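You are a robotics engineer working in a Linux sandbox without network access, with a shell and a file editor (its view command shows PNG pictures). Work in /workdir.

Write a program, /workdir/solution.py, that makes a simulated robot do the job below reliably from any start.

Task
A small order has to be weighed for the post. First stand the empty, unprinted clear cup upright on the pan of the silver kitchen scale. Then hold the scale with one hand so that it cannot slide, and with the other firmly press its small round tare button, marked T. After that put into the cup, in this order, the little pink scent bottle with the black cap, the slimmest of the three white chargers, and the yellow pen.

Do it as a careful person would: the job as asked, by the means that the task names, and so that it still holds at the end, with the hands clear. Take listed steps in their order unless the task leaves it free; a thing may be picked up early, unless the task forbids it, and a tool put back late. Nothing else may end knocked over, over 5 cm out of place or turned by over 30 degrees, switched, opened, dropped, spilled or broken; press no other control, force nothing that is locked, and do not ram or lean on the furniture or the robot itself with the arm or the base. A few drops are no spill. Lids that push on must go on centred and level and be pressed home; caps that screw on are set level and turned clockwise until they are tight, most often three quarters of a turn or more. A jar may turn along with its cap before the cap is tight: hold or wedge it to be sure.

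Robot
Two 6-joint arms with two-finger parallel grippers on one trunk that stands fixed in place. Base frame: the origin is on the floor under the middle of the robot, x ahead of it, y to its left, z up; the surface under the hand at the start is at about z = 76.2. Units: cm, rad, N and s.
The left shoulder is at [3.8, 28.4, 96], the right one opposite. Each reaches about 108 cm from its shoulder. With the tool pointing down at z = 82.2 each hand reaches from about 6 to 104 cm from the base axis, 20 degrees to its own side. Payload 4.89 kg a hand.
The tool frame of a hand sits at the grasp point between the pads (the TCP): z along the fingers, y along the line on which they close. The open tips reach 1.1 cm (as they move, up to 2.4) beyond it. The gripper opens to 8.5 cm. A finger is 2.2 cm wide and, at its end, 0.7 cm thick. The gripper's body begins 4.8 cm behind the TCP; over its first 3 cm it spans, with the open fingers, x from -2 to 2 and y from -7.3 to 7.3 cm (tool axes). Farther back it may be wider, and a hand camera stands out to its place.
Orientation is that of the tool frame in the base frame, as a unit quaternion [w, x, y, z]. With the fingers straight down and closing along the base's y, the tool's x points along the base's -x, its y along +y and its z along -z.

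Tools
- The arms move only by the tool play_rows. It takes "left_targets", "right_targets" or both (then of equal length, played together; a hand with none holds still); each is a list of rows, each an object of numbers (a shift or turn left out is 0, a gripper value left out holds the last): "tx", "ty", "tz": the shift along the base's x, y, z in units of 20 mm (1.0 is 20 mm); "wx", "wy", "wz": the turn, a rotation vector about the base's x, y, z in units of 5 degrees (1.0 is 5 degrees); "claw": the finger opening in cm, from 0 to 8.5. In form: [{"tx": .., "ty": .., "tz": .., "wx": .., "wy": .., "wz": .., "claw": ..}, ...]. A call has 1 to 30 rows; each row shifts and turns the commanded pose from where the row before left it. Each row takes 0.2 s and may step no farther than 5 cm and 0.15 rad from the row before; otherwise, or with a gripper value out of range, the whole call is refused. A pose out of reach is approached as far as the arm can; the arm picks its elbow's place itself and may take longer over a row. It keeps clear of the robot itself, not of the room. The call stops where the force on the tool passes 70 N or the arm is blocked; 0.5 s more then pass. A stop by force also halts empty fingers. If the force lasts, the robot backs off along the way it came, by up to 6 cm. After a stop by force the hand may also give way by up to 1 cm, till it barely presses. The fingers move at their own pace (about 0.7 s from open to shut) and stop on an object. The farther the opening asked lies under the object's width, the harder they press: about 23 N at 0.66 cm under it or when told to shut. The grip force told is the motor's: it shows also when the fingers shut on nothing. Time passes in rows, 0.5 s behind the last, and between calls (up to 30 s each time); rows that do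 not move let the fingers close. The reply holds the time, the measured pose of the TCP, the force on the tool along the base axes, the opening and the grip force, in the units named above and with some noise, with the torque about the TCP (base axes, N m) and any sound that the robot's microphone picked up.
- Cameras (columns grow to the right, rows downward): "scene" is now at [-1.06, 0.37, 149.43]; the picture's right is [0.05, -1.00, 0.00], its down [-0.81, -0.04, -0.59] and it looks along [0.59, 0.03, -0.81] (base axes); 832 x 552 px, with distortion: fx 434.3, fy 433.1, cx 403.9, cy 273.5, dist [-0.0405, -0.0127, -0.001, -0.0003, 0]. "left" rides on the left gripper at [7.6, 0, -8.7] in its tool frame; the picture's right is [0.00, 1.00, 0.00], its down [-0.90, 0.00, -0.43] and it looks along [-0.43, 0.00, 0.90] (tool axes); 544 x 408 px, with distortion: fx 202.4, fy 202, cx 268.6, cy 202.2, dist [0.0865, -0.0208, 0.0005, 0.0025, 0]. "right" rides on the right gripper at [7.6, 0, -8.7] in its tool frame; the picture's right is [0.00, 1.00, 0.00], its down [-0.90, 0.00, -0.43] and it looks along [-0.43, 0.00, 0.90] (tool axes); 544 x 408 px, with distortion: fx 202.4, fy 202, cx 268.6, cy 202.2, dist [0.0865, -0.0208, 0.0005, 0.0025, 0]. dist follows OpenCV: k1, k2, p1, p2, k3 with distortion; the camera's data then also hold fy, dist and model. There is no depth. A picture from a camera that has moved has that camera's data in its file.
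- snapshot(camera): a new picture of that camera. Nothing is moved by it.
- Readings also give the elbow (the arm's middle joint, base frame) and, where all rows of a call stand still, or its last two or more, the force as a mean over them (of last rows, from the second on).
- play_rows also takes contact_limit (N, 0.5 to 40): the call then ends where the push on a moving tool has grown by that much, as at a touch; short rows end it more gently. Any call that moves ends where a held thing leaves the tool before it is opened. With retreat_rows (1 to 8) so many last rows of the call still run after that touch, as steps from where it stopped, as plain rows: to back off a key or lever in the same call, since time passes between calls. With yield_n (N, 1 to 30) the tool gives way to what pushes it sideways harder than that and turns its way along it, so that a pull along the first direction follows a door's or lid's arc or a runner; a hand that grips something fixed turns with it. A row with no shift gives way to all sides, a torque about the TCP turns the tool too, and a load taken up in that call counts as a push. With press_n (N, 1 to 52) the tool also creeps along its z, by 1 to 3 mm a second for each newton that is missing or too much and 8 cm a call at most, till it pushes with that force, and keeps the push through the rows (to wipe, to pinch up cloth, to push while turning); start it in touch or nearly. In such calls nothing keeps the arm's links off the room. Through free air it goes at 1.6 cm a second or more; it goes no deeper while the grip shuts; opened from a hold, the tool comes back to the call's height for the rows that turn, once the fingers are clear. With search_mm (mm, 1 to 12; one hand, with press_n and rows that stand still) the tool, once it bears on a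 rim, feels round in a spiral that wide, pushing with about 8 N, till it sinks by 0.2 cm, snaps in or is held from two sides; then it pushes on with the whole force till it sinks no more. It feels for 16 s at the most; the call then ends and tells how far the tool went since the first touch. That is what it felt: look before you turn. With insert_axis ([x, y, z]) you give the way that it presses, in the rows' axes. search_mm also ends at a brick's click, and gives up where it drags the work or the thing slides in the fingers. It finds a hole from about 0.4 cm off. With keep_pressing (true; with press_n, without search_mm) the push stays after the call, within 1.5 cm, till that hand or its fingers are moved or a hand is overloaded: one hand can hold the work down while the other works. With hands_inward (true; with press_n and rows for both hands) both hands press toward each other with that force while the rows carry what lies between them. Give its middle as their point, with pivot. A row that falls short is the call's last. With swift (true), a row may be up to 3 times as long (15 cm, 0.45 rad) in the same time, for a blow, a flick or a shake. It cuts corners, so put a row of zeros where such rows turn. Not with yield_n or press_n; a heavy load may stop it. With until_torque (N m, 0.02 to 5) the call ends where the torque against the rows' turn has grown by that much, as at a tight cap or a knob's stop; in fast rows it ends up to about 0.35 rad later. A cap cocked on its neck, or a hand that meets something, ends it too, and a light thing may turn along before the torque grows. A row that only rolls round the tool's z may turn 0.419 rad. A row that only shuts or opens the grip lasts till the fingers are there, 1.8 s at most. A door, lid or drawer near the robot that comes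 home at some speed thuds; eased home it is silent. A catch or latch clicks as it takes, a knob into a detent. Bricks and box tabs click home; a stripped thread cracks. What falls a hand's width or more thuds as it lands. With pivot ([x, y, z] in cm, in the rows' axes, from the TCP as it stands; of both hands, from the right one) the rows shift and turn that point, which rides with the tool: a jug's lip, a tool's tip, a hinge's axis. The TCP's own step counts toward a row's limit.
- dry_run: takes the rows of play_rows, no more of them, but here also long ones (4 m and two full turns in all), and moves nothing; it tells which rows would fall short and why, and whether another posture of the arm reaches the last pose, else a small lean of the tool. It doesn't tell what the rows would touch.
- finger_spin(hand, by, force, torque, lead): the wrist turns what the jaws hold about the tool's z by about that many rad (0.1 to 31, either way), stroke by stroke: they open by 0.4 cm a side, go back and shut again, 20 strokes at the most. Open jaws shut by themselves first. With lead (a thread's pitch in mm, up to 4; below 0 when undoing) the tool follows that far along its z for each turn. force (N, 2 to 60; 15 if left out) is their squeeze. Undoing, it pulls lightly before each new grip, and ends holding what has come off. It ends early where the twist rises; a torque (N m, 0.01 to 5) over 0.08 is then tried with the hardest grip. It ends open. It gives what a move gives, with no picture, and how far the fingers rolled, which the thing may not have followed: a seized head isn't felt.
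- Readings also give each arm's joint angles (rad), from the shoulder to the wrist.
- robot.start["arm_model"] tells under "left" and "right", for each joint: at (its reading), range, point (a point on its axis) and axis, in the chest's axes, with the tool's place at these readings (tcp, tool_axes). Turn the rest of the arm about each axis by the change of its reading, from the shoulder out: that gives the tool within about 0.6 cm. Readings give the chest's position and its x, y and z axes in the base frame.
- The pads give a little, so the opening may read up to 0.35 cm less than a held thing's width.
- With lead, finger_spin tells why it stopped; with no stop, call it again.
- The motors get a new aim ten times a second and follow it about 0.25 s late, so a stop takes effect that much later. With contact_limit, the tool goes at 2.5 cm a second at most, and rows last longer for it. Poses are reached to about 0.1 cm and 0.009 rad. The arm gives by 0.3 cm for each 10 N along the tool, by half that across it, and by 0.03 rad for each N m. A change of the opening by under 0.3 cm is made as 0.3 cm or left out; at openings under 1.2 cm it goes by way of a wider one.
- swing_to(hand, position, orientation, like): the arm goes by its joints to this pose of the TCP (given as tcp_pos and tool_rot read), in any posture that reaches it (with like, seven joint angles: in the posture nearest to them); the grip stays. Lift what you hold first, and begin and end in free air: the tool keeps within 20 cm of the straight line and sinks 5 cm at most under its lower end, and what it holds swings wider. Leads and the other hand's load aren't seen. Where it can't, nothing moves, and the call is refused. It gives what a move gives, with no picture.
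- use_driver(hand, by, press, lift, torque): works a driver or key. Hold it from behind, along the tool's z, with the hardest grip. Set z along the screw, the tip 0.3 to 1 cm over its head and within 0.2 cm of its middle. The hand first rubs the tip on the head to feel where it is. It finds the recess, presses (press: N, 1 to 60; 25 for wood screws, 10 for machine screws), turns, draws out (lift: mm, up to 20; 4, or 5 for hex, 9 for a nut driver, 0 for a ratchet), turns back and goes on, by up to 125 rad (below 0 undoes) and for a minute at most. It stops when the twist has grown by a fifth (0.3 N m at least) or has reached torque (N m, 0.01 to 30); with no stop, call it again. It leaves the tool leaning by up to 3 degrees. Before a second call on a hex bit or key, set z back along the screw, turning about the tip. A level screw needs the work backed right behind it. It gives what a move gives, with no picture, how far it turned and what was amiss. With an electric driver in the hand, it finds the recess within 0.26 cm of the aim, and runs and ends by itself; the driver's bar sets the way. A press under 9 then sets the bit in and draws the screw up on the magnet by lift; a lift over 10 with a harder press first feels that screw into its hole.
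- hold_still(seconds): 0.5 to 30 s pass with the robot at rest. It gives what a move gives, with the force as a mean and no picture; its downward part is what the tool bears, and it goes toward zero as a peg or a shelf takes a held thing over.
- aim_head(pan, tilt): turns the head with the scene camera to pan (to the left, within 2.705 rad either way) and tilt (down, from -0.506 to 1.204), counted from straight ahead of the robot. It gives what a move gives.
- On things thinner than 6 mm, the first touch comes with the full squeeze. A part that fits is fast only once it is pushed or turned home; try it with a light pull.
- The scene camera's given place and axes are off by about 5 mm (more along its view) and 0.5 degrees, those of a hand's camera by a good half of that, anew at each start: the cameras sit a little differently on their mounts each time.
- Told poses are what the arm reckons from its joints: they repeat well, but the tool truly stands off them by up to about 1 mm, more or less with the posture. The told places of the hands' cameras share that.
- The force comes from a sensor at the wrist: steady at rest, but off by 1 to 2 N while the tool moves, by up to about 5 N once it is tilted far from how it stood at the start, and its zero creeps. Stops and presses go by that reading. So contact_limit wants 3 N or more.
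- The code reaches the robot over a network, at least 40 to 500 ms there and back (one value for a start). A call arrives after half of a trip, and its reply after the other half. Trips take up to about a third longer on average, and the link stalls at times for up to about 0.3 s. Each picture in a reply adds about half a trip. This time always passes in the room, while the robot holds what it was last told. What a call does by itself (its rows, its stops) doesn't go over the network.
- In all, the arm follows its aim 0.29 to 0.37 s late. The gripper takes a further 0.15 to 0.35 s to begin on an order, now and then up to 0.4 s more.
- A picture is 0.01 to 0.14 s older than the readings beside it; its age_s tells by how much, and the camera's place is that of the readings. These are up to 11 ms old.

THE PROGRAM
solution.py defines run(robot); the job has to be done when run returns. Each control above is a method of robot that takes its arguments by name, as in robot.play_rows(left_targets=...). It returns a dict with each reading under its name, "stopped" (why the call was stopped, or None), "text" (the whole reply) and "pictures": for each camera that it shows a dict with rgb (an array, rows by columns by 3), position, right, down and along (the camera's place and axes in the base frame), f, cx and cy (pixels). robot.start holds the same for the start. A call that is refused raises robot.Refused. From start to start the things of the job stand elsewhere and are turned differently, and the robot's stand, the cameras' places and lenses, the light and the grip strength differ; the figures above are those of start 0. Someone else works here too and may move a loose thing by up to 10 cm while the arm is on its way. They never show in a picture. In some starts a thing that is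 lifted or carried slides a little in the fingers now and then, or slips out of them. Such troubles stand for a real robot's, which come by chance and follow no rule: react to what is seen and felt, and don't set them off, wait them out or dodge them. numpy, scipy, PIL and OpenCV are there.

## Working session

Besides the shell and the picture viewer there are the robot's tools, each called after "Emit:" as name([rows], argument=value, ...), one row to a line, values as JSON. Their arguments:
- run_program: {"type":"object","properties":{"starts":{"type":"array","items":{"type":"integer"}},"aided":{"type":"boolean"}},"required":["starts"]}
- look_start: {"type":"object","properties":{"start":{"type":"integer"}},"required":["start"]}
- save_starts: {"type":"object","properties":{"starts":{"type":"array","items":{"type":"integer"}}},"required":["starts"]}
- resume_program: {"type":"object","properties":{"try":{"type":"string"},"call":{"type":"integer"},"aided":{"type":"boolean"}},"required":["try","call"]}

Start 0 reads:
time_s: 0.0
left_tcp_pos: [52.05, 20.89, 113.75]
left_tool_rot: [0.0, 0.0, 1.0, 0.0]
left_wrist_force: [0.0, 0.0, 0.0]
left_torque: [0.0, 0.0, 0.0]
left_opening: 8.53
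left_grip_force: 0.0
left_joint angles: [0.162, -0.009, 0.0, 1.593, 1.585, 1.571, 0.162]
left_elbow: [5.5, 41.42, 138.5]
right_tcp_pos: [52.45, -19.95, 112.8]
right_tool_rot: [0.001, 0.001, 1.0, 0.0]
right_wrist_force: [0.0, 0.0, 0.0]
right_torque: [0.0, 0.0, 0.0]
right_opening: 8.53
right_grip_force: 0.0
right_joint angles: [0.18, 0.01, 0.0, 1.599, 1.611, 1.571, 0.182]
right_elbow: [6.32, -41.19, 138.5]
chest position: [-0.0, 0.01, 95.99]
chest axes: [[1.0, -0.0002, 0.0], [0.0002, 1.0, 0.0], [0.0, 0.0, 1.0]]
head pan, tilt: [0.049, 0.939]
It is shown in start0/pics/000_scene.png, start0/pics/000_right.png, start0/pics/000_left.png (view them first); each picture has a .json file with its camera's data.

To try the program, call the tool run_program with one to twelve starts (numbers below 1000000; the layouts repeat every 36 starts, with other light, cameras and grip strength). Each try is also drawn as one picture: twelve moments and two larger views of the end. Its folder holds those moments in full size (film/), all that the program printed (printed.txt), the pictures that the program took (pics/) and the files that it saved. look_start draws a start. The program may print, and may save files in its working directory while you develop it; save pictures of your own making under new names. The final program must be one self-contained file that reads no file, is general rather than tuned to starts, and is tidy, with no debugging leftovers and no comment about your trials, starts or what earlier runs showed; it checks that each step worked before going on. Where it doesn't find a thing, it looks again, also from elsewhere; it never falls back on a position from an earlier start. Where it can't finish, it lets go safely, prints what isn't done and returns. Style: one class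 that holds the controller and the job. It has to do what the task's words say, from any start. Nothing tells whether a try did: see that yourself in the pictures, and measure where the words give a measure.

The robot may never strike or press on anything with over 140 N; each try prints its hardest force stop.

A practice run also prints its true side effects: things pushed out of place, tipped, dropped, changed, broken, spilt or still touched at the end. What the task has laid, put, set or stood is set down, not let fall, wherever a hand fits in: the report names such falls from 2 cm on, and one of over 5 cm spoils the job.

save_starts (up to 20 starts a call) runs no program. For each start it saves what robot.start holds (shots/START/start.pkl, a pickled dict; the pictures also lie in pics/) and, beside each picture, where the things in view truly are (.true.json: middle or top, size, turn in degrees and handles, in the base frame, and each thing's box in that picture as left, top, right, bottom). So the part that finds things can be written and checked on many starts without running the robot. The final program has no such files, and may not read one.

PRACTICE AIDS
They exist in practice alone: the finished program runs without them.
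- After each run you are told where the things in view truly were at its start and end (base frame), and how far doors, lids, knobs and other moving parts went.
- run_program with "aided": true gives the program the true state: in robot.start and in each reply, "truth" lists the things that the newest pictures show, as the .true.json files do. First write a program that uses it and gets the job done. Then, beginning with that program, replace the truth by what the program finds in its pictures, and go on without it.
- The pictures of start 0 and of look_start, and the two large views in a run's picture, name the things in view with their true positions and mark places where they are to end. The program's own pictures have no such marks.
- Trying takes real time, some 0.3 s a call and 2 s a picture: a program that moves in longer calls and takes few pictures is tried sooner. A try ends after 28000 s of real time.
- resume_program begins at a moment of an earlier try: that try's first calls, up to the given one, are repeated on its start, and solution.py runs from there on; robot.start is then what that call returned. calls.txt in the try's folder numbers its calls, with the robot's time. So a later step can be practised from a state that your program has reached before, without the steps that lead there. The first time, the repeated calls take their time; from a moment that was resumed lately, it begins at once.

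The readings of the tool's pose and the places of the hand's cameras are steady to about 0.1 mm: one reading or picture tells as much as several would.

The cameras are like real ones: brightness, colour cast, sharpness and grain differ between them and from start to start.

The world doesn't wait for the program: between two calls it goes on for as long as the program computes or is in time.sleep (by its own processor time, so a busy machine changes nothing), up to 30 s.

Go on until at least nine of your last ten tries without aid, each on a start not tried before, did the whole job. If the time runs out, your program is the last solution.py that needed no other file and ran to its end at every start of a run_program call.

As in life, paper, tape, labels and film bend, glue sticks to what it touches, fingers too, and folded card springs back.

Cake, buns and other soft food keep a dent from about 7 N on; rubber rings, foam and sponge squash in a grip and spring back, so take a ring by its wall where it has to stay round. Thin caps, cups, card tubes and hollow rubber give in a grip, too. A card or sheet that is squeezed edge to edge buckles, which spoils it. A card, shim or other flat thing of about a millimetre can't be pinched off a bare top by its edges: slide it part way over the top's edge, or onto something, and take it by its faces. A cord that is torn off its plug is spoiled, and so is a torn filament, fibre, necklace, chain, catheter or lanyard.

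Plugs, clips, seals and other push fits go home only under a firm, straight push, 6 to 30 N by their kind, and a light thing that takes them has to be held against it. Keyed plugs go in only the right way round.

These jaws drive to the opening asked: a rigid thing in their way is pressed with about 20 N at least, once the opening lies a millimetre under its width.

```bash
cd /workdir; ls -laR . | head -50; cat start0/pics/*.json; nproc; free -g; python3 -c "import cv2, numpy, scipy; print(cv2.__version__, numpy.__version__, scipy.__version__)"; python3 --version; pip list 2>/dev/null
```

```text
.:
total 16
drwxr-xr-x  4 agent agent 4096 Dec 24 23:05 .
drwxr-xr-x 22 root  root  4096 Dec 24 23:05 ..
drwxr-xr-x  2 agent agent 4096 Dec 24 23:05 pics
drwxr-xr-x  3 agent agent 4096 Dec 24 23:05 start0

./pics:
total 8
drwxr-xr-x 2 agent agent 4096 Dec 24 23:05 .
drwxr-xr-x 4 agent agent 4096 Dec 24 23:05 ..

./start0:
total 12
drwxr-xr-x 3 agent agent 4096 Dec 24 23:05 .
drwxr-xr-x 4 agent agent 4096 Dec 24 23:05 ..
drwxr-xr-x 2 agent agent 4096 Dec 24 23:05 pics

./start0/pics:
total 1316
drwxr-xr-x 2 agent agent   4096 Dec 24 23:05 .
drwxr-xr-x 3 agent agent   4096 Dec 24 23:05 ..
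-rw-r--r-- 1 agent agent    270 Jan  1  1970 000_left.json
-rw-r--r-- 1 agent agent 343443 Jan  1  1970 000_left.png
-rw-r--r-- 1 agent agent    272 Jan  1  1970 000_right.json
-rw-r--r-- 1 agent agent 350558 Jan  1  1970 000_right.png
-rw-r--r-- 1 agent agent    274 Jan  1  1970 000_scene.json
-rw-r--r-- 1 agent agent 629912 Jan  1  1970 000_scene.png
{"position": [44.4, 20.9, 122.38], "right": [0.0006, 1.0, 0.0003], "down": [0.9029, -0.0006, 0.4299], "along": [0.4299, -0.0001, -0.9029], "f": 202.4, "cx": 268.6, "cy": 202.2, "fy": 202.0, "dist": [0.0865, -0.0208, 0.0005, 0.0025, 0], "model": "radial", "age_s": 0.049}{"position": [44.78, -19.91, 121.48], "right": [0.0018, 1.0, 0.0006], "down": [0.9022, -0.0019, 0.4312], "along": [0.4312, -0.0003, -0.9023], "f": 202.4, "cx": 268.6, "cy": 202.2, "fy": 202.0, "dist": [0.0865, -0.0208, 0.0005, 0.0025, 0], "model": "radial", "age_s": 0.04}{"position": [-1.06, 0.37, 149.43], "right": [0.0489, -0.9988, 0.0], "down": [-0.8057, -0.0395, -0.591], "along": [0.5903, 0.0289, -0.8066], "f": 434.3, "cx": 403.9, "cy": 273.5, "fy": 433.1, "dist": [-0.0405, -0.0127, -0.001, -0.0003, 0], "model": "radial", "age_s": 0.018}2
               total        used        free      shared  buff/cache   available
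Mem:               3           0           3           0           0           3
Swap:              0           0           0
4.12.0 2.3.5 1.16.1
Python 3.13.15
```

View /workdir/start0/pics/000_scene.png

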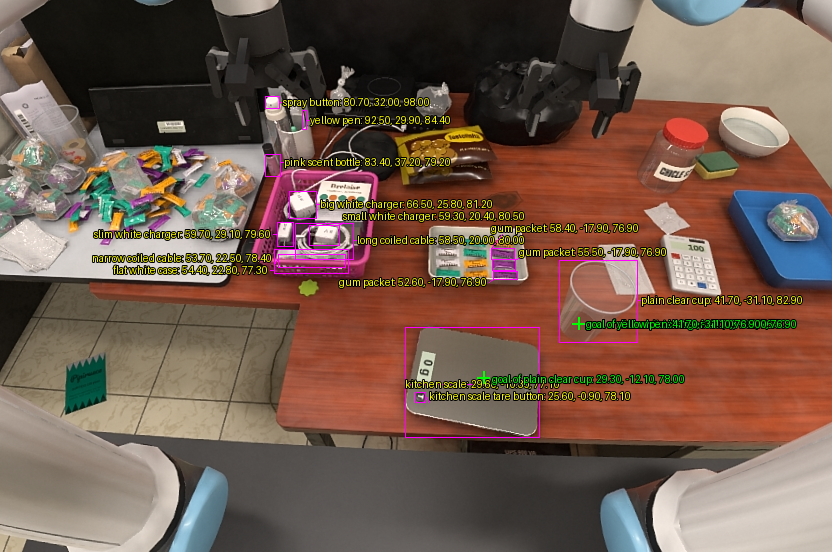

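View /workdir/start0/pics/000_right.png

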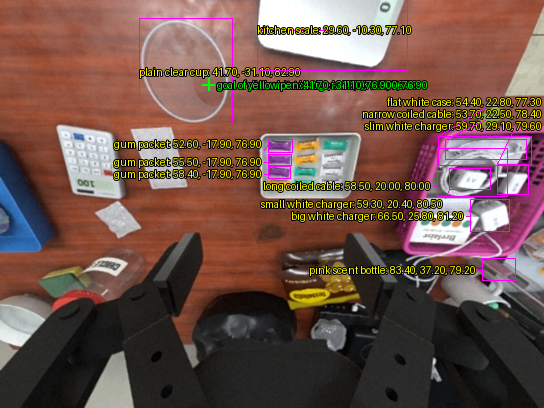

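View /workdir/start0/pics/000_left.png

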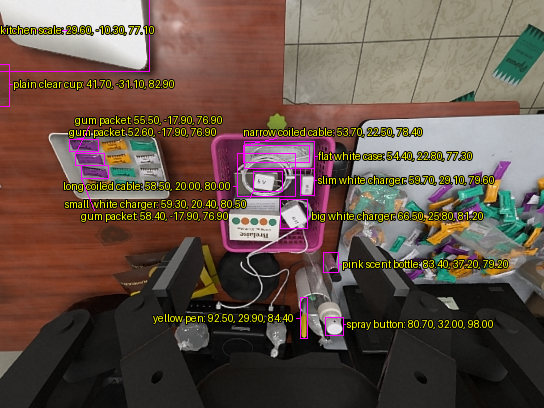

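Emit:
save_starts(starts=[0,1,2,3,4,5,6,7,8,9,10,11,12,13,14,15,16,17,18,19])

```text
shots/0: start.pkl, pics/000_scene.true.json, pics/000_right.true.json, pics/000_left.true.json
shots/1: start.pkl, pics/000_scene.true.json, pics/000_right.true.json, pics/000_left.true.json
shots/2: start.pkl, pics/000_scene.true.json, pics/000_right.true.json, pics/000_left.true.json
shots/3: start.pkl, 
shots/4: start.pkl, pics/000_scene.true.json, pics/000_right.true.json, pics/000_left.true.json
shots/5: start.pkl, 
shots/6: start.pkl, pics/000_scene.true.json, pics/000_right.true.json, pics/000_left.true.json
shots/7: start.pkl, 
shots/8: start.pkl, pics/000_scene.true.json, pics/000_right.true.json, pics/000_left.true.json
shots/9: start.pkl, pics/000_scene.true.json, pics/000_right.true.json, pics/000_left.true.json
shots/10: start.pkl, pics/000_scene.true.json, pics/000_right.true.json, pics/000_left.true.json
shots/11: start.pkl, 
shots/12: start.pkl, pics/000_scene.true.json, pics/000_right.true.json, pics/000_left.true.json
shots/13: start.pkl, pics/000_scene.true.json, pics/000_right.true.json, pics/000_left.true.json
shots/14: start.pkl, pics/000_scene.true.json, pics/000_right.true.json, pics/000_left.true.json
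shots/15: start.pkl, pics/000_scene.true.json, pics/000_right.true.json, pics/000_left.true.json
shots/16: start.pkl, 
shots/17: start.pkl, pics/000_scene.true.json, pics/000_right.true.json, pics/000_left.true.json
shots/18: start.pkl, pics/000_scene.true.json, pics/000_right.true.json, pics/000_left.true.json
shots/19: start.pkl, 
```

```bash
cd /workdir; ls shots/0/pics shots/3/pics; cat shots/0/pics/000_scene.true.json; echo; python3 -c "
import pickle
d=pickle.load(open('shots/0/start.pkl','rb'))
for k,v in d.items():
    if k=='pictures':
        for c,p in v.items(): print(c,{a:(b if a!='rgb' else b.shape) for a,b in p.items()})
    else: print(k,repr(v))
"
```

```text
shots/0/pics:
000_left.json
000_left.png
000_left.true.json
000_right.json
000_right.png
000_right.true.json
000_scene.json
000_scene.png
000_scene.true.json

shots/3/pics:
000_left.json
000_left.png
000_right.json
000_right.png
000_scene.json
000_scene.png
{"time_s": 0.0, "things": [{"name": "plain clear cup", "centre": [41.7, -31.1, 82.9], "size": [10.5, 10.5, 13.4], "yaw": 120.0, "tilt": 0, "foot_top_z": [76.2, 89.6], "box": [559, 260, 637, 342]}, {"name": "kitchen scale pan", "top": [29.3, -12.1, 78.0], "size": [14.6, 14.0], "yaw": 171.0}, {"name": "kitchen scale", "centre": [29.6, -10.3, 77.1], "size": [17.0, 22.0, 1.8], "yaw": 171.0, "tilt": 0, "foot_top_z": [76.2, 78.0], "box": [405, 327, 539, 437]}, {"name": "kitchen scale tare button", "centre": [25.6, -0.9, 78.1], "handles": [[25.6, -0.9, 78.3]], "moves": "slides", "axis": [0.0, 0.0, -1.0], "now": -0.0, "shut_open": [0.0, 0.2], "box": [415, 392, 425, 402]}, {"name": "pink scent bottle", "centre": [83.4, 37.2, 79.2], "size": [2.5, 2.5, 6.0], "yaw": -90.0, "tilt": 0, "foot_top_z": [76.2, 82.2], "box": [265, 154, 280, 176]}, {"name": "slim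 white charger", "centre": [59.7, 29.1, 79.6], "size": [6.0, 2.6, 2.0], "yaw": 180.0, "tilt": 0, "foot_top_z": [78.6, 80.6], "box": [277, 222, 293, 246]}, {"name": "yellow pen", "centre": [92.5, 29.9, 84.4], "size": [1.1, 1.1, 15.5], "yaw": -91.0, "tilt": 13, "foot_top_z": [76.7, 92.1], "box": [302, 110, 306, 129]}, {"name": "small white charger", "centre": [59.3, 20.4, 80.5], "size": [5.8, 3.4, 2.6], "yaw": 80.0, "tilt": 0, "foot_top_z": [79.2, 81.8], "box": [309, 225, 339, 245]}, {"name": "long coiled cable", "centre": [58.5, 20.0, 80.0], "size": [11.8, 9.2, 1.8], "yaw": -90.0, "tilt": 3, "foot_top_z": [78.8, 81.3], "box": [295, 223, 353, 259]}, {"name": "spray button", "centre": [80.7, 32.0, 98.0], "moves": "slides", "axis": [0.0, 0.0, -1.0], "now": -0.0, "shut_open": [0.0, 0.6], "box": [265, 96, 279, 108]}, {"name": "narrow coiled cable", "centre": [53.7, 22.5, 78.4], "size": [13.9, 3.4, 0.9], "yaw": 90.0, "tilt": 0, "foot_top_z": [78.0, 78.9], "box": [278, 254, 345, 267]}, {"name": "gum packet", "centre": [52.6, -17.9, 76.9], "size": [5.0, 2.0, 0.6], "yaw": -93.0, "tilt": 0, "foot_top_z": [76.6, 77.2], "box": [493, 271, 517, 279]}, {"name": "gum packet", "centre": [55.5, -17.9, 76.9], "size": [5.0, 2.0, 0.6], "yaw": -92.0, "tilt": 180, "foot_top_z": [76.6, 77.2], "box": [492, 259, 515, 270]}, {"name": "big white charger", "centre": [66.5, 25.8, 81.2], "size": [6.6, 4.4, 3.0], "yaw": -149.0, "tilt": 0, "foot_top_z": [79.7, 82.8], "box": [289, 191, 316, 218]}, {"name": "gum packet", "centre": [58.4, -17.9, 76.9], "size": [5.0, 2.0, 0.6], "yaw": -97.0, "tilt": 0, "foot_top_z": [76.6, 77.2], "box": [491, 248, 514, 259]}, {"name": "flat white case", "centre": [54.4, 22.8, 77.3], "size": [15.0, 5.6, 1.4], "yaw": -90.0, "tilt": 0, "foot_top_z": [76.6, 78.0], "box": [274, 249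, 348, 273]}]}
stopped None
text 'time_s: 0.0\nleft_tcp_pos: [52.05, 20.89, 113.75]\nleft_tool_rot: [0.0, 0.0, 1.0, 0.0]\nleft_wrist_force: [0.0, 0.0, 0.0]\nleft_torque: [0.0, 0.0, 0.0]\nleft_opening: 8.53\nleft_grip_force: 0.0\nleft_joint angles: [0.162, -0.009, 0.0, 1.593, 1.585, 1.571, 0.162]\nleft_elbow: [5.5, 41.42, 138.5]\nright_tcp_pos: [52.45, -19.95, 112.8]\nright_tool_rot: [0.001, 0.001, 1.0, 0.0]\nright_wrist_force: [0.0, 0.0, 0.0]\nright_torque: [0.0, 0.0, 0.0]\nright_opening: 8.53\nright_grip_force: 0.0\nright_joint angles: [0.18, 0.01, 0.0, 1.599, 1.611, 1.571, 0.182]\nright_elbow: [6.32, -41.19, 138.5]\nchest position: [-0.0, 0.01, 95.99]\nchest axes: [[1.0, -0.0002, 0.0], [0.0002, 1.0, 0.0], [0.0, 0.0, 1.0]]\nhead pan, tilt: [0.049, 0.939]'
time_s 0.0
left_tcp_pos [52.05, 20.89, 113.75]
left_tool_rot [0.0, 0.0, 1.0, 0.0]
left_wrist_force [0.0, 0.0, 0.0]
left_torque [0.0, 0.0, 0.0]
left_opening 8.53
left_grip_force 0.0
left_joint angles [0.162, -0.009, 0.0, 1.593, 1.585, 1.571, 0.162]
left_elbow [5.5, 41.42, 138.5]
right_tcp_pos [52.45, -19.95, 112.8]
right_tool_rot [0.001, 0.001, 1.0, 0.0]
right_wrist_force [0.0, 0.0, 0.0]
right_torque [0.0, 0.0, 0.0]
right_opening 8.53
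right_grip_force 0.0
right_joint angles [0.18, 0.01, 0.0, 1.599, 1.611, 1.571, 0.182]
right_elbow [6.32, -41.19, 138.5]
chest position [-0.0, 0.01, 95.99]
chest axes [[1.0, -0.0002, 0.0], [0.0002, 1.0, 0.0], [0.0, 0.0, 1.0]]
head pan, tilt [0.049, 0.939]
scene {'position': array([ -1.06,   0.37, 149.43]), 'right': array([ 0.0489, -0.9988,  0.    ]), 'down': array([-0.8057, -0.0395, -0.591 ]), 'along': array([ 0.5903,  0.0289, -0.8066]), 'f': 434.3, 'cx': 403.9, 'cy': 273.5, 'fy': 433.1, 'dist': array([-0.0405, -0.0127, -0.001 , -0.0003,  0.    ]), 'model': 'radial', 'age_s': 0.018, 'rgb': (552, 832, 3)}
right {'position': array([ 44.78, -19.91, 121.48]), 'right': array([1.8e-03, 1.0e+00, 6.0e-04]), 'down': array([ 0.9022, -0.0019,  0.4312]), 'along': array([ 4.312e-01, -3.000e-04, -9.023e-01]), 'f': 202.4, 'cx': 268.6, 'cy': 202.2, 'fy': 202.0, 'dist': array([ 0.0865, -0.0208,  0.0005,  0.0025,  0.    ]), 'model': 'radial', 'age_s': 0.04, 'rgb': (408, 544, 3)}
left {'position': array([ 44.4 ,  20.9 , 122.38]), 'right': array([6.e-04, 1.e+00, 3.e-04]), 'down': array([ 9.029e-01, -6.000e-04,  4.299e-01]), 'along': array([ 4.299e-01, -1.000e-04, -9.029e-01]), 'f': 202.4, 'cx': 268.6, 'cy': 202.2, 'fy': 202.0, 'dist': array([ 0.0865, -0.0208,  0.0005,  0.0025,  0.    ]), 'model': 'radial', 'age_s': 0.049, 'rgb': (408, 544, 3)}
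arm_model {'left': {'at': [0.16232, -0.00873, 0.0, 1.59349, 1.58493, 1.5708, 0.16214], 'range': [[-2.96706, 2.96706], [-1.65806, 1.95477], [0.0, 0.0], [0.03491, 2.86234], [-1.15192, 4.76475], [-2.96706, 2.96706], [-3.05433, 3.05433]], 'point': [[6.0, 42.0, 0.0], [3.77, 28.38, 0.0], [3.77, 28.38, 0.0], [5.52, 41.37, 42.5], [44.2, 35.04, 41.95], [42.15, 22.5, 41.95], [52.02, 20.89, 31.96]], 'axis': [[0.0, 0.0, -1.0], [0.1615, 0.9869, 0.0], [0.0, 0.0, 0.0], [0.1615, 0.9869, 0.0], [-0.1615, -0.9869, 0.0], [0.9869, -0.1615, 0.0003], [-0.0003, 0.0, 1.0]], 'slides': [False, False, False, False, False, False, False], 'tcp': [52.03, 20.89, 17.75], 'tool_axes': [[-1.0, 0.0001, -0.0003], [0.0001, 1.0, 0.0], [0.0003, 0.0, -1.0]]}, 'right': {'at': [0.18012, 0.01065, 0.0, 1.59907, 1.61181, 1.57097, 0.18117], 'range': [[-2.96706, 2.96706], [-1.65806, 1.95477], [0.0, 0.0], [0.03491, 2.86234], [-1.15192, 4.76475], [-2.96706, 2.96706], [-3.05433, 3.05433]], 'point': [[6.0, -42.0, 0.0], [3.53, -28.42, 0.0], [3.53, -28.42, 0.0], [6.32, -41.23, 42.5], [44.86, -34.22, 40.97], [42.58, -21.72, 40.97], [52.44, -19.93, 30.99]], 'axis': [[0.0, 0.0, 1.0], [-0.1791, 0.9838, 0.0], [0.0, 0.0, 0.0], [-0.1791, 0.9838, 0.0], [0.1791, -0.9838, 0.0], [-0.9838, -0.1791, -0.0019], [0.0019, 0.0002, -1.0]], 'slides': [False, False, False, False, False, False, False], 'tcp': [52.47, -19.93, 16.78], 'tool_axes': [[-1.0, 0.0011, -0.0019], [0.0011, 1.0, 0.0002], [0.0019, 0.0002, -1.0]]}}
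```

Emit:
save_starts(starts=[20,21,22,23,24,25,26,27,28,29,30,31,32,33,34,35])

```text
shots/20: start.pkl, pics/000_scene.true.json, pics/000_right.true.json, pics/000_left.true.json
shots/21: start.pkl, 
shots/22: start.pkl, pics/000_scene.true.json, pics/000_right.true.json, pics/000_left.true.json
shots/23: start.pkl, pics/000_scene.true.json, pics/000_right.true.json, pics/000_left.true.json
shots/24: start.pkl, 
shots/25: start.pkl, pics/000_scene.true.json, pics/000_right.true.json, pics/000_left.true.json
shots/26: start.pkl, pics/000_scene.true.json, pics/000_right.true.json, pics/000_left.true.json
shots/27: start.pkl, pics/000_scene.true.json, pics/000_right.true.json, pics/000_left.true.json
shots/28: start.pkl, pics/000_scene.true.json, pics/000_right.true.json, pics/000_left.true.json
shots/29: start.pkl, pics/000_scene.true.json, pics/000_right.true.json, pics/000_left.true.json
shots/30: start.pkl, pics/000_scene.true.json, pics/000_right.true.json, pics/000_left.true.json
shots/31: start.pkl, pics/000_scene.true.json, pics/000_right.true.json, pics/000_left.true.json
shots/32: start.pkl, 
shots/33: start.pkl, pics/000_scene.true.json, pics/000_right.true.json, pics/000_left.true.json
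shots/34: start.pkl, pics/000_scene.true.json, pics/000_right.true.json, pics/000_left.true.json
shots/35: start.pkl, pics/000_scene.true.json, pics/000_right.true.json, pics/000_left.true.json
```

```bash
cd /workdir; mkdir -p tools view; cat > tools/truth.py <<'E'
import json,glob,os
names=['plain clear cup','kitchen scale','kitchen scale pan','kitchen scale tare button','pink scent bottle','slim white charger','small white charger','big white charger','yellow pen','spray button']
def truth(s):
    T={}
    for f in glob.glob(f'/workdir/shots/{s}/pics/*.true.json'):
        for t in json.load(open(f))['things']:
            T[t['name']]=t
    return T
if __name__=='__main__':
    alln=set()
    for n in names:
        print('==',n)
        for s in range(36):
            T=truth(s); alln|=set(T)
            if n in T:
                t=T[n]; print(s,t.get('centre',t.get('top')),t.get('size'),t.get('yaw'),t.get('tilt'),t.get('foot_top_z'))
    print(alln)
E
python3 tools/truth.py
python3 - <<'E'
import cv2,numpy as np
for k in range(6):
    ims=[]
    for s in range(k*6,k*6+6):
        im=cv2.imread(f'/workdir/shots/{s}/pics/000_scene.png'); cv2.putText(im,str(s),(10,30),0,1,(0,255,0),2); ims.append(im)
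    cv2.imwrite(f'/workdir/view/m{k}.png',np.vstack([np.hstack(ims[i:i+2]) for i in (0,2,4)]))
E
```

```text
== plain clear cup
0 [41.7, -31.1, 82.9] [10.5, 10.5, 13.4] 120.0 0 [76.2, 89.6]
1 [35.1, -34.1, 82.9] [10.5, 10.5, 13.4] 21.0 0 [76.2, 89.6]
2 [34.2, -28.5, 82.9] [10.5, 10.5, 13.4] -136.0 0 [76.2, 89.6]
4 [47.0, -48.5, 82.9] [10.5, 10.5, 13.4] -3.0 0 [76.2, 89.6]
6 [38.4, -42.5, 82.9] [10.5, 10.5, 13.4] 84.0 0 [76.2, 89.6]
8 [34.9, -28.2, 82.9] [10.5, 10.5, 13.4] 98.0 0 [76.2, 89.6]
9 [38.7, -35.1, 82.9] [10.5, 10.5, 13.4] -32.0 0 [76.2, 89.6]
10 [27.4, -22.3, 82.9] [10.5, 10.5, 13.4] -106.0 0 [76.2, 89.6]
12 [38.3, -45.3, 82.9] [10.5, 10.5, 13.4] -174.0 0 [76.2, 89.6]
13 [30.6, -32.8, 82.9] [10.5, 10.5, 13.4] -104.0 0 [76.2, 89.6]
14 [42.9, -37.0, 82.9] [10.5, 10.5, 13.4] -59.0 0 [76.2, 89.6]
15 [32.0, -30.9, 82.9] [10.5, 10.5, 13.4] 93.0 0 [76.2, 89.6]
17 [96.5, -48.7, 82.9] [10.5, 10.5, 13.4] 147.0 0 [76.2, 89.6]
18 [47.6, -30.5, 82.9] [10.5, 10.5, 13.4] 170.0 0 [76.2, 89.6]
20 [42.3, -30.4, 82.9] [10.5, 10.5, 13.4] 27.0 0 [76.2, 89.6]
22 [30.8, -34.9, 82.9] [10.5, 10.5, 13.4] -125.0 0 [76.2, 89.6]
23 [31.2, -42.9, 82.9] [10.5, 10.5, 13.4] 178.0 0 [76.2, 89.6]
25 [41.1, -32.6, 82.9] [10.5, 10.5, 13.4] -36.0 0 [76.2, 89.6]
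26 [37.1, -42.8, 82.9] [10.5, 10.5, 13.4] -30.0 0 [76.2, 89.6]
27 [25.6, -28.2, 82.9] [10.5, 10.5, 13.4] -164.0 0 [76.2, 89.6]
28 [28.8, -36.0, 82.9] [10.5, 10.5, 13.4] 125.0 0 [76.2, 89.6]
29 [42.0, -23.2, 82.9] [10.5, 10.5, 13.4] -109.0 0 [76.2, 89.6]
30 [26.8, -24.2, 82.9] [10.5, 10.5, 13.4] -35.0 0 [76.2, 89.6]
31 [31.0, -36.4, 82.9] [10.5, 10.5, 13.4] 58.0 0 [76.2, 89.6]
33 [34.6, -37.2, 82.9] [10.5, 10.5, 13.4] -91.0 0 [76.2, 89.6]
34 [35.4, -41.4, 82.9] [10.5, 10.5, 13.4] 140.0 0 [76.2, 89.6]
35 [43.6, -30.2, 82.9] [10.5, 10.5, 13.4] -71.0 0 [76.2, 89.6]
== kitchen scale
0 [29.6, -10.3, 77.1] [17.0, 22.0, 1.8] 171.0 0 [76.2, 78.0]
1 [32.7, 4.1, 77.1] [17.0, 22.0, 1.8] 152.0 0 [76.2, 78.0]
2 [30.7, -7.3, 77.1] [17.0, 22.0, 1.8] 81.0 0 [76.2, 78.0]
4 [41.4, -20.9, 77.1] [17.0, 22.0, 1.8] -164.0 0 [76.2, 78.0]
6 [33.5, -2.7, 77.1] [17.0, 22.0, 1.8] 174.0 0 [76.2, 78.0]
8 [32.1, 6.6, 77.1] [17.0, 22.0, 1.8] 57.0 0 [76.2, 78.0]
9 [38.4, -10.3, 77.1] [17.0, 22.0, 1.8] 10.0 0 [76.2, 78.0]
10 [31.8, 6.6, 77.1] [17.0, 22.0, 1.8] 80.0 0 [76.2, 78.0]
12 [30.5, -4.6, 77.1] [17.0, 22.0, 1.8] -104.0 0 [76.2, 78.0]
13 [30.6, -7.3, 77.1] [17.0, 22.0, 1.8] 147.0 0 [76.2, 78.0]
14 [38.3, 5.6, 77.1] [17.0, 22.0, 1.8] 26.0 0 [76.2, 78.0]
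15 [38.3, -0.1, 77.1] [17.0, 22.0, 1.8] 172.0 0 [76.2, 78.0]
17 [73.3, -18.0, 77.1] [17.0, 22.0, 1.8] 141.0 0 [76.2, 78.0]
18 [37.2, 8.0, 77.1] [17.0, 22.0, 1.8] -19.0 0 [76.2, 78.0]
20 [29.8, -3.9, 77.1] [17.0, 22.0, 1.8] -4.0 0 [76.2, 78.0]
22 [31.6, -3.8, 77.1] [17.0, 22.0, 1.8] 23.0 0 [76.2, 78.0]
23 [31.2, 8.6, 77.1] [17.0, 22.0, 1.8] -33.0 0 [76.2, 78.0]
25 [31.1, 5.9, 77.1] [17.0, 22.0, 1.8] -77.0 0 [76.2, 78.0]
26 [39.2, 9.8, 77.1] [17.0, 22.0, 1.8] -162.0 0 [76.2, 78.0]
27 [29.2, 9.8, 77.1] [17.0, 22.0, 1.8] -21.0 0 [76.2, 78.0]
28 [30.2, 2.0, 77.1] [17.0, 22.0, 1.8] -155.0 0 [76.2, 78.0]
29 [36.8, 11.6, 77.1] [17.0, 22.0, 1.8] -136.0 0 [76.2, 78.0]
30 [34.6, 7.2, 77.1] [17.0, 22.0, 1.8] 73.0 0 [76.2, 78.0]
31 [37.3, 7.0, 77.1] [17.0, 22.0, 1.8] 178.0 0 [76.2, 78.0]
33 [33.5, 1.1, 77.1] [17.0, 22.0, 1.8] -86.0 0 [76.2, 78.0]
34 [32.8, 1.0, 77.1] [17.0, 22.0, 1.8] -1.0 0 [76.2, 78.0]
35 [39.0, 5.0, 77.1] [17.0, 22.0, 1.8] -28.0 0 [76.2, 78.0]
== kitchen scale pan
0 [29.3, -12.1, 78.0] [14.6, 14.0] 171.0 None None
1 [31.9, 2.5, 78.0] [14.6, 14.0] 152.0 None None
2 [28.9, -7.0, 78.0] [14.6, 14.0] 81.0 None None
4 [41.9, -22.6, 78.0] [14.6, 14.0] -164.0 None None
6 [33.3, -4.5, 78.0] [14.6, 14.0] 174.0 None None
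8 [30.6, 7.6, 78.0] [14.6, 14.0] 57.0 None None
9 [38.1, -8.5, 78.0] [14.6, 14.0] 10.0 None None
10 [30.0, 6.9, 78.0] [14.6, 14.0] 80.0 None None
12 [32.2, -5.0, 78.0] [14.6, 14.0] -104.0 None None
13 [29.6, -8.8, 78.0] [14.6, 14.0] 147.0 None None
14 [37.5, 7.2, 78.0] [14.6, 14.0] 26.0 None None
15 [38.1, -1.9, 78.0] [14.6, 14.0] 172.0 None None
17 [72.1, -19.4, 78.0] [14.6, 14.0] 141.0 None None
18 [37.8, 9.7, 78.0] [14.6, 14.0] -19.0 None None
20 [29.9, -2.1, 78.0] [14.6, 14.0] -4.0 None None
22 [30.9, -2.2, 78.0] [14.6, 14.0] 23.0 None None
23 [32.2, 10.1, 78.0] [14.6, 14.0] -33.0 None None
25 [32.9, 6.3, 78.0] [14.6, 14.0] -77.0 None None
26 [39.8, 8.1, 78.0] [14.6, 14.0] -162.0 None None
27 [29.9, 11.5, 78.0] [14.6, 14.0] -21.0 None None
28 [31.0, 0.4, 78.0] [14.6, 14.0] -155.0 None None
29 [38.1, 10.3, 78.0] [14.6, 14.0] -136.0 None None
30 [32.9, 7.7, 78.0] [14.6, 14.0] 73.0 None None
31 [37.2, 5.2, 78.0] [14.6, 14.0] 178.0 None None
33 [35.3, 1.2, 78.0] [14.6, 14.0] -86.0 None None
34 [32.8, 2.8, 78.0] [14.6, 14.0] -1.0 None None
35 [39.9, 6.6, 78.0] [14.6, 14.0] -28.0 None None
== kitchen scale tare button
0 [25.6, -0.9, 78.1] None None None None
1 [31.8, 14.3, 78.1] None None None None
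2 [40.0, -3.2, 78.1] None None None None
4 [33.7, -14.2, 78.1] None None None None
6 [29.0, 6.5, 78.1] None None None None
8 [42.3, 6.6, 78.1] None None None None
9 [45.3, -17.9, 78.1] None None None None
10 [41.2, 10.5, 78.1] None None None None
12 [20.8, -7.9, 78.1] None None None None
13 [30.7, 2.9, 78.1] None None None None
14 [47.0, 0.3, 78.1] None None None None
15 [34.0, 9.1, 78.1] None None None None
17 [74.4, -7.8, 78.1] None None None None
18 [39.5, -1.9, 78.1] None None None None
20 [34.7, -12.8, 78.1] None None None None
22 [40.0, -9.5, 78.1] None None None None
23 [31.2, -1.6, 78.1] None None None None
25 [24.0, -1.5, 78.1] None None None None
26 [31.3, 16.2, 78.1] None None None None
27 [31.2, -0.2, 78.1] None None None None
28 [21.6, 7.4, 78.1] None None None None
29 [26.9, 14.0, 78.1] None None None None
30 [44.4, 9.9, 78.1] None None None None
31 [32.1, 15.8, 78.1] None None None None
33 [25.4, -5.1, 78.1] None None None None
34 [38.1, -7.7, 78.1] None None None None
35 [39.7, -5.2, 78.1] None None None None
== pink scent bottle
0 [83.4, 37.2, 79.2] [2.5, 2.5, 6.0] -90.0 0 [76.2, 82.2]
1 [83.4, 37.2, 79.2] [2.5, 2.5, 6.0] -90.0 0 [76.2, 82.2]
2 [83.4, 32.2, 79.2] [2.5, 2.5, 6.0] -90.0 0 [76.2, 82.2]
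4 [88.4, 32.2, 79.2] [2.5, 2.5, 6.0] -90.0 0 [76.2, 82.2]
6 [83.4, 37.2, 79.2] [2.5, 2.5, 6.0] -90.0 0 [76.2, 82.2]
8 [83.4, 37.2, 79.2] [2.5, 2.5, 6.0] -90.0 0 [76.2, 82.2]
9 [83.4, 37.2, 79.2] [2.5, 2.5, 6.0] -90.0 0 [76.2, 82.2]
10 [83.4, 32.2, 79.2] [2.5, 2.5, 6.0] -90.0 0 [76.2, 82.2]
12 [83.4, 37.2, 79.2] [2.5, 2.5, 6.0] -90.0 0 [76.2, 82.2]
13 [83.4, 32.2, 79.2] [2.5, 2.5, 6.0] -90.0 0 [76.2, 82.2]
14 [88.4, 37.2, 79.2] [2.5, 2.5, 6.0] -90.0 0 [76.2, 82.2]
15 [83.4, 32.2, 79.2] [2.5, 2.5, 6.0] -90.0 0 [76.2, 82.2]
17 [82.2, 42.9, 79.2] [2.5, 2.5, 6.0] -45.0 0 [76.2, 82.2]
18 [88.4, 37.2, 79.2] [2.5, 2.5, 6.0] -90.0 0 [76.2, 82.2]
20 [83.4, 37.2, 79.2] [2.5, 2.5, 6.0] -90.0 0 [76.2, 82.2]
22 [83.4, 32.2, 79.2] [2.5, 2.5, 6.0] -90.0 0 [76.2, 82.2]
23 [83.4, 32.2, 79.2] [2.5, 2.5, 6.0] -90.0 0 [76.2, 82.2]
25 [83.4, 37.2, 79.2] [2.5, 2.5, 6.0] -90.0 0 [76.2, 82.2]
26 [88.4, 37.2, 79.2] [2.5, 2.5, 6.0] -90.0 0 [76.2, 82.2]
27 [83.4, 37.2, 79.2] [2.5, 2.5, 6.0] -90.0 0 [76.2, 82.2]
28 [83.4, 37.2, 79.2] [2.5, 2.5, 6.0] -90.0 0 [76.2, 82.2]
29 [88.4, 42.2, 79.2] [2.5, 2.5, 6.0] -90.0 0 [76.2, 82.2]
30 [83.4, 37.2, 79.2] [2.5, 2.5, 6.0] -90.0 0 [76.2, 82.2]
31 [83.4, 37.2, 79.2] [2.5, 2.5, 6.0] -90.0 0 [76.2, 82.2]
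33 [88.4, 42.2, 79.2] [2.5, 2.5, 6.0] -90.0 0 [76.2, 82.2]
34 [83.4, 37.2, 79.2] [2.5, 2.5, 6.0] -90.0 0 [76.2, 82.2]
35 [88.4, 42.2, 79.2] [2.5, 2.5, 6.0] -90.0 0 [76.2, 82.2]
== slim white charger
0 [59.7, 29.1, 79.6] [6.0, 2.6, 2.0] 180.0 0 [78.6, 80.6]
1 [59.7, 29.1, 79.6] [6.0, 2.6, 2.0] 180.0 0 [78.6, 80.6]
2 [59.7, 24.1, 79.6] [6.0, 2.6, 2.0] 180.0 0 [78.6, 80.6]
4 [64.7, 24.1, 79.6] [6.0, 2.6, 2.0] 180.0 0 [78.6, 80.6]
6 [59.7, 29.1, 79.6] [6.0, 2.6, 2.0] 180.0 0 [78.6, 80.6]
8 [59.7, 29.1, 79.6] [6.0, 2.6, 2.0] 180.0 0 [78.6, 80.6]
9 [59.7, 29.1, 79.6] [6.0, 2.6, 2.0] 180.0 0 [78.6, 80.6]
10 [59.7, 24.1, 79.6] [6.0, 2.6, 2.0] 180.0 0 [78.6, 80.6]
12 [59.7, 29.1, 79.6] [6.0, 2.6, 2.0] 180.0 0 [78.6, 80.6]
13 [59.7, 24.1, 79.6] [6.0, 2.6, 2.0] 180.0 0 [78.6, 80.6]
14 [64.7, 29.1, 79.6] [6.0, 2.6, 2.0] 180.0 0 [78.6, 80.6]
15 [59.7, 24.1, 79.6] [6.0, 2.6, 2.0] 180.0 0 [78.6, 80.6]
17 [71.1, 20.4, 79.6] [6.0, 2.6, 2.0] -135.0 0 [78.6, 80.6]
18 [64.7, 29.1, 79.6] [6.0, 2.6, 2.0] 180.0 0 [78.6, 80.6]
20 [59.7, 29.1, 79.6] [6.0, 2.6, 2.0] 180.0 0 [78.6, 80.6]
22 [59.7, 24.1, 79.6] [6.0, 2.6, 2.0] 180.0 0 [78.6, 80.6]
23 [59.7, 24.1, 79.6] [6.0, 2.6, 2.0] 180.0 0 [78.6, 80.6]
25 [59.7, 29.1, 79.6] [6.0, 2.6, 2.0] 180.0 0 [78.6, 80.6]
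26 [64.7, 29.1, 79.6] [6.0, 2.6, 2.0] 180.0 0 [78.6, 80.6]
27 [59.7, 29.1, 79.6] [6.0, 2.6, 2.0] 180.0 0 [78.6, 80.6]
28 [59.7, 29.1, 79.6] [6.0, 2.6, 2.0] 180.0 0 [78.6, 80.6]
29 [64.7, 34.1, 79.6] [6.0, 2.6, 2.0] 180.0 0 [78.6, 80.6]
30 [59.7, 29.1, 79.6] [6.0, 2.6, 2.0] 180.0 0 [78.6, 80.6]
31 [59.7, 29.1, 79.6] [6.0, 2.6, 2.0] 180.0 0 [78.6, 80.6]
33 [64.7, 34.1, 79.6] [6.0, 2.6, 2.0] 180.0 0 [78.6, 80.6]
34 [59.7, 29.1, 79.6] [6.0, 2.6, 2.0] 180.0 0 [78.6, 80.6]
35 [64.7, 34.1, 79.6] [6.0, 2.6, 2.0] 180.0 0 [78.6, 80.6]
== small white charger
0 [59.3, 20.4, 80.5] [5.8, 3.4, 2.6] 80.0 0 [79.2, 81.8]
2 [59.3, 15.4, 80.5] [5.8, 3.4, 2.6] 80.0 0 [79.2, 81.8]
4 [64.3, 15.4, 80.5] [5.8, 3.4, 2.6] 80.0 0 [79.2, 81.8]
6 [59.3, 20.4, 80.5] [5.8, 3.4, 2.6] 80.0 0 [79.2, 81.8]
8 [59.3, 20.4, 80.5] [5.8, 3.4, 2.6] 80.0 0 [79.2, 81.8]
9 [59.3, 20.4, 80.5] [5.8, 3.4, 2.6] 80.0 0 [79.2, 81.8]
12 [59.3, 20.4, 80.5] [5.8, 3.4, 2.6] 80.0 0 [79.2, 81.8]
13 [59.3, 15.4, 80.5] [5.8, 3.4, 2.6] 80.0 0 [79.2, 81.8]
14 [64.3, 20.4, 80.5] [5.8, 3.4, 2.6] 80.0 0 [79.2, 81.8]
18 [64.3, 20.4, 80.5] [5.8, 3.4, 2.6] 80.0 0 [79.2, 81.8]
23 [59.3, 15.4, 80.5] [5.8, 3.4, 2.6] 80.0 0 [79.2, 81.8]
25 [59.3, 20.4, 80.5] [5.8, 3.4, 2.6] 80.0 0 [79.2, 81.8]
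26 [64.3, 20.4, 80.5] [5.8, 3.4, 2.6] 80.0 0 [79.2, 81.8]
27 [59.3, 20.4, 80.5] [5.8, 3.4, 2.6] 80.0 0 [79.2, 81.8]
28 [59.3, 20.4, 80.5] [5.8, 3.4, 2.6] 80.0 0 [79.2, 81.8]
29 [64.3, 25.4, 80.5] [5.8, 3.4, 2.6] 80.0 0 [79.2, 81.8]
33 [64.3, 25.4, 80.5] [5.8, 3.4, 2.6] 80.0 0 [79.2, 81.8]
34 [59.3, 20.4, 80.5] [5.8, 3.4, 2.6] 80.0 0 [79.2, 81.8]
== big white charger
0 [66.5, 25.8, 81.2] [6.6, 4.4, 3.0] -149.0 0 [79.7, 82.8]
2 [66.5, 20.8, 81.2] [6.6, 4.4, 3.0] -149.0 0 [79.7, 82.8]
4 [71.5, 20.9, 81.2] [6.6, 4.4, 3.0] -149.0 0 [79.7, 82.8]
6 [66.5, 25.8, 81.2] [6.6, 4.4, 3.0] -149.0 0 [79.7, 82.8]
8 [66.5, 25.9, 81.2] [6.6, 4.4, 3.0] -149.0 0 [79.7, 82.8]
9 [66.5, 25.8, 81.2] [6.6, 4.4, 3.0] -149.0 0 [79.7, 82.8]
12 [66.5, 25.8, 81.2] [6.6, 4.4, 3.0] -149.0 0 [79.7, 82.8]
13 [66.5, 20.8, 81.2] [6.6, 4.4, 3.0] -149.0 0 [79.7, 82.8]
14 [71.5, 25.9, 81.2] [6.6, 4.4, 3.0] -149.0 0 [79.7, 82.8]
15 [66.5, 20.8, 81.2] [6.6, 4.4, 3.0] -149.0 0 [79.7, 82.8]
18 [71.5, 25.8, 81.2] [6.6, 4.4, 3.0] -149.0 0 [79.7, 82.8]
25 [66.5, 25.9, 81.2] [6.6, 4.4, 3.0] -149.0 0 [79.7, 82.8]
26 [71.5, 25.9, 81.2] [6.6, 4.4, 3.0] -149.0 0 [79.7, 82.8]
28 [66.5, 25.9, 81.2] [6.6, 4.4, 3.0] -149.0 0 [79.7, 82.8]
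29 [71.5, 30.9, 81.2] [6.6, 4.4, 3.0] -149.0 0 [79.7, 82.8]
33 [71.5, 30.8, 81.2] [6.6, 4.4, 3.0] -149.0 0 [79.7, 82.8]
34 [66.5, 25.8, 81.2] [6.6, 4.4, 3.0] -149.0 0 [79.7, 82.8]
== yellow pen
0 [92.5, 29.9, 84.4] [1.1, 1.1, 15.5] -91.0 13 [76.7, 92.1]
1 [92.5, 29.9, 84.4] [1.1, 1.1, 15.5] -91.0 13 [76.7, 92.1]
2 [92.5, 24.9, 84.4] [1.1, 1.1, 15.5] -91.0 13 [76.7, 92.1]
4 [97.5, 24.9, 84.4] [1.1, 1.1, 15.5] -91.0 13 [76.7, 92.1]
6 [92.5, 29.9, 84.4] [1.1, 1.1, 15.5] -91.0 13 [76.7, 92.1]
8 [92.5, 29.9, 84.4] [1.1, 1.1, 15.5] -91.0 13 [76.7, 92.1]
9 [92.5, 29.9, 84.4] [1.1, 1.1, 15.5] -91.0 13 [76.7, 92.1]
10 [92.5, 24.9, 84.4] [1.1, 1.1, 15.5] -91.0 13 [76.7, 92.1]
12 [92.5, 29.9, 84.4] [1.1, 1.1, 15.5] -91.0 13 [76.7, 92.1]
13 [92.5, 24.9, 84.4] [1.1, 1.1, 15.5] -91.0 13 [76.7, 92.1]
14 [97.5, 29.9, 84.4] [1.1, 1.1, 15.5] -91.0 13 [76.7, 92.1]
15 [92.5, 24.9, 84.4] [1.1, 1.1, 15.5] -91.0 13 [76.7, 92.1]
17 [93.8, 44.1, 84.4] [1.1, 1.1, 15.5] -46.0 13 [76.7, 92.1]
18 [97.5, 29.9, 84.4] [1.1, 1.1, 15.5] -91.0 13 [76.7, 92.1]
20 [92.5, 29.9, 84.4] [1.1, 1.1, 15.5] -91.0 13 [76.7, 92.1]
22 [92.5, 24.9, 84.4] [1.1, 1.1, 15.5] -91.0 13 [76.7, 92.1]
23 [92.5, 24.9, 84.4] [1.1, 1.1, 15.5] -91.0 13 [76.7, 92.1]
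25 [92.5, 29.9, 84.4] [1.1, 1.1, 15.5] -91.0 13 [76.7, 92.1]
26 [97.5, 29.9, 84.4] [1.1, 1.1, 15.5] -91.0 13 [76.7, 92.1]
27 [92.5, 29.9, 84.4] [1.1, 1.1, 15.5] -91.0 13 [76.7, 92.1]
28 [92.5, 29.9, 84.4] [1.1, 1.1, 15.5] -91.0 13 [76.7, 92.1]
29 [97.5, 34.9, 84.4] [1.1, 1.1, 15.5] -91.0 13 [76.7, 92.1]
30 [92.5, 29.9, 84.4] [1.1, 1.1, 15.5] -91.0 13 [76.7, 92.1]
31 [92.5, 29.9, 84.4] [1.1, 1.1, 15.5] -91.0 13 [76.7, 92.1]
33 [97.5, 34.9, 84.4] [1.1, 1.1, 15.5] -91.0 13 [76.7, 92.1]
34 [92.5, 29.9, 84.4] [1.1, 1.1, 15.5] -91.0 13 [76.7, 92.1]
35 [97.5, 34.9, 84.4] [1.1, 1.1, 15.5] -91.0 13 [76.7, 92.1]
== spray button
0 [80.7, 32.0, 98.0] None None None None
1 [80.7, 32.0, 98.0] None None None None
2 [80.7, 27.0, 98.0] None None None None
4 [85.7, 27.0, 98.0] None None None None
6 [80.7, 32.0, 98.0] None None None None
8 [80.7, 32.0, 98.0] None None None None
9 [80.7, 32.0, 98.0] None None None None
10 [80.7, 27.0, 98.0] None None None None
12 [80.7, 32.0, 98.0] None None None None
13 [80.7, 27.0, 98.0] None None None None
15 [80.7, 27.0, 98.0] None None None None
17 [83.9, 37.3, 98.0] None None None None
18 [85.7, 32.0, 98.0] None None None None
20 [80.7, 32.0, 98.0] None None None None
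22 [80.7, 27.0, 98.0] None None None None
23 [80.7, 27.0, 98.0] None None None None
25 [80.7, 32.0, 98.0] None None None None
26 [85.7, 32.0, 98.0] None None None None
27 [80.7, 32.0, 98.0] None None None None
28 [80.7, 32.0, 98.0] None None None None
29 [85.7, 37.0, 98.0] None None None None
30 [80.7, 32.0, 98.0] None None None None
33 [85.7, 37.0, 98.0] None None None None
34 [80.7, 32.0, 98.0] None None None None
{'kitchen scale pan', 'magenta basket', 'silver tin', 'big mostly teal gum bag', 'yellow pen', 'kitchen scale tare button', 'charger cable plug', 'lime plastic token', 'spray button', 'black mouse', 'pink scent bottle', 'gum packet', 'big white charger', 'mixed gum bag', 'plain clear cup', 'long coiled cable', 'kitchen scale', 'short coiled cable', 'slim white charger', 'purple power bank', 'narrow coiled cable', 'small white charger', 'flat white case', 'vitamin box', 'white gum tray'}
```

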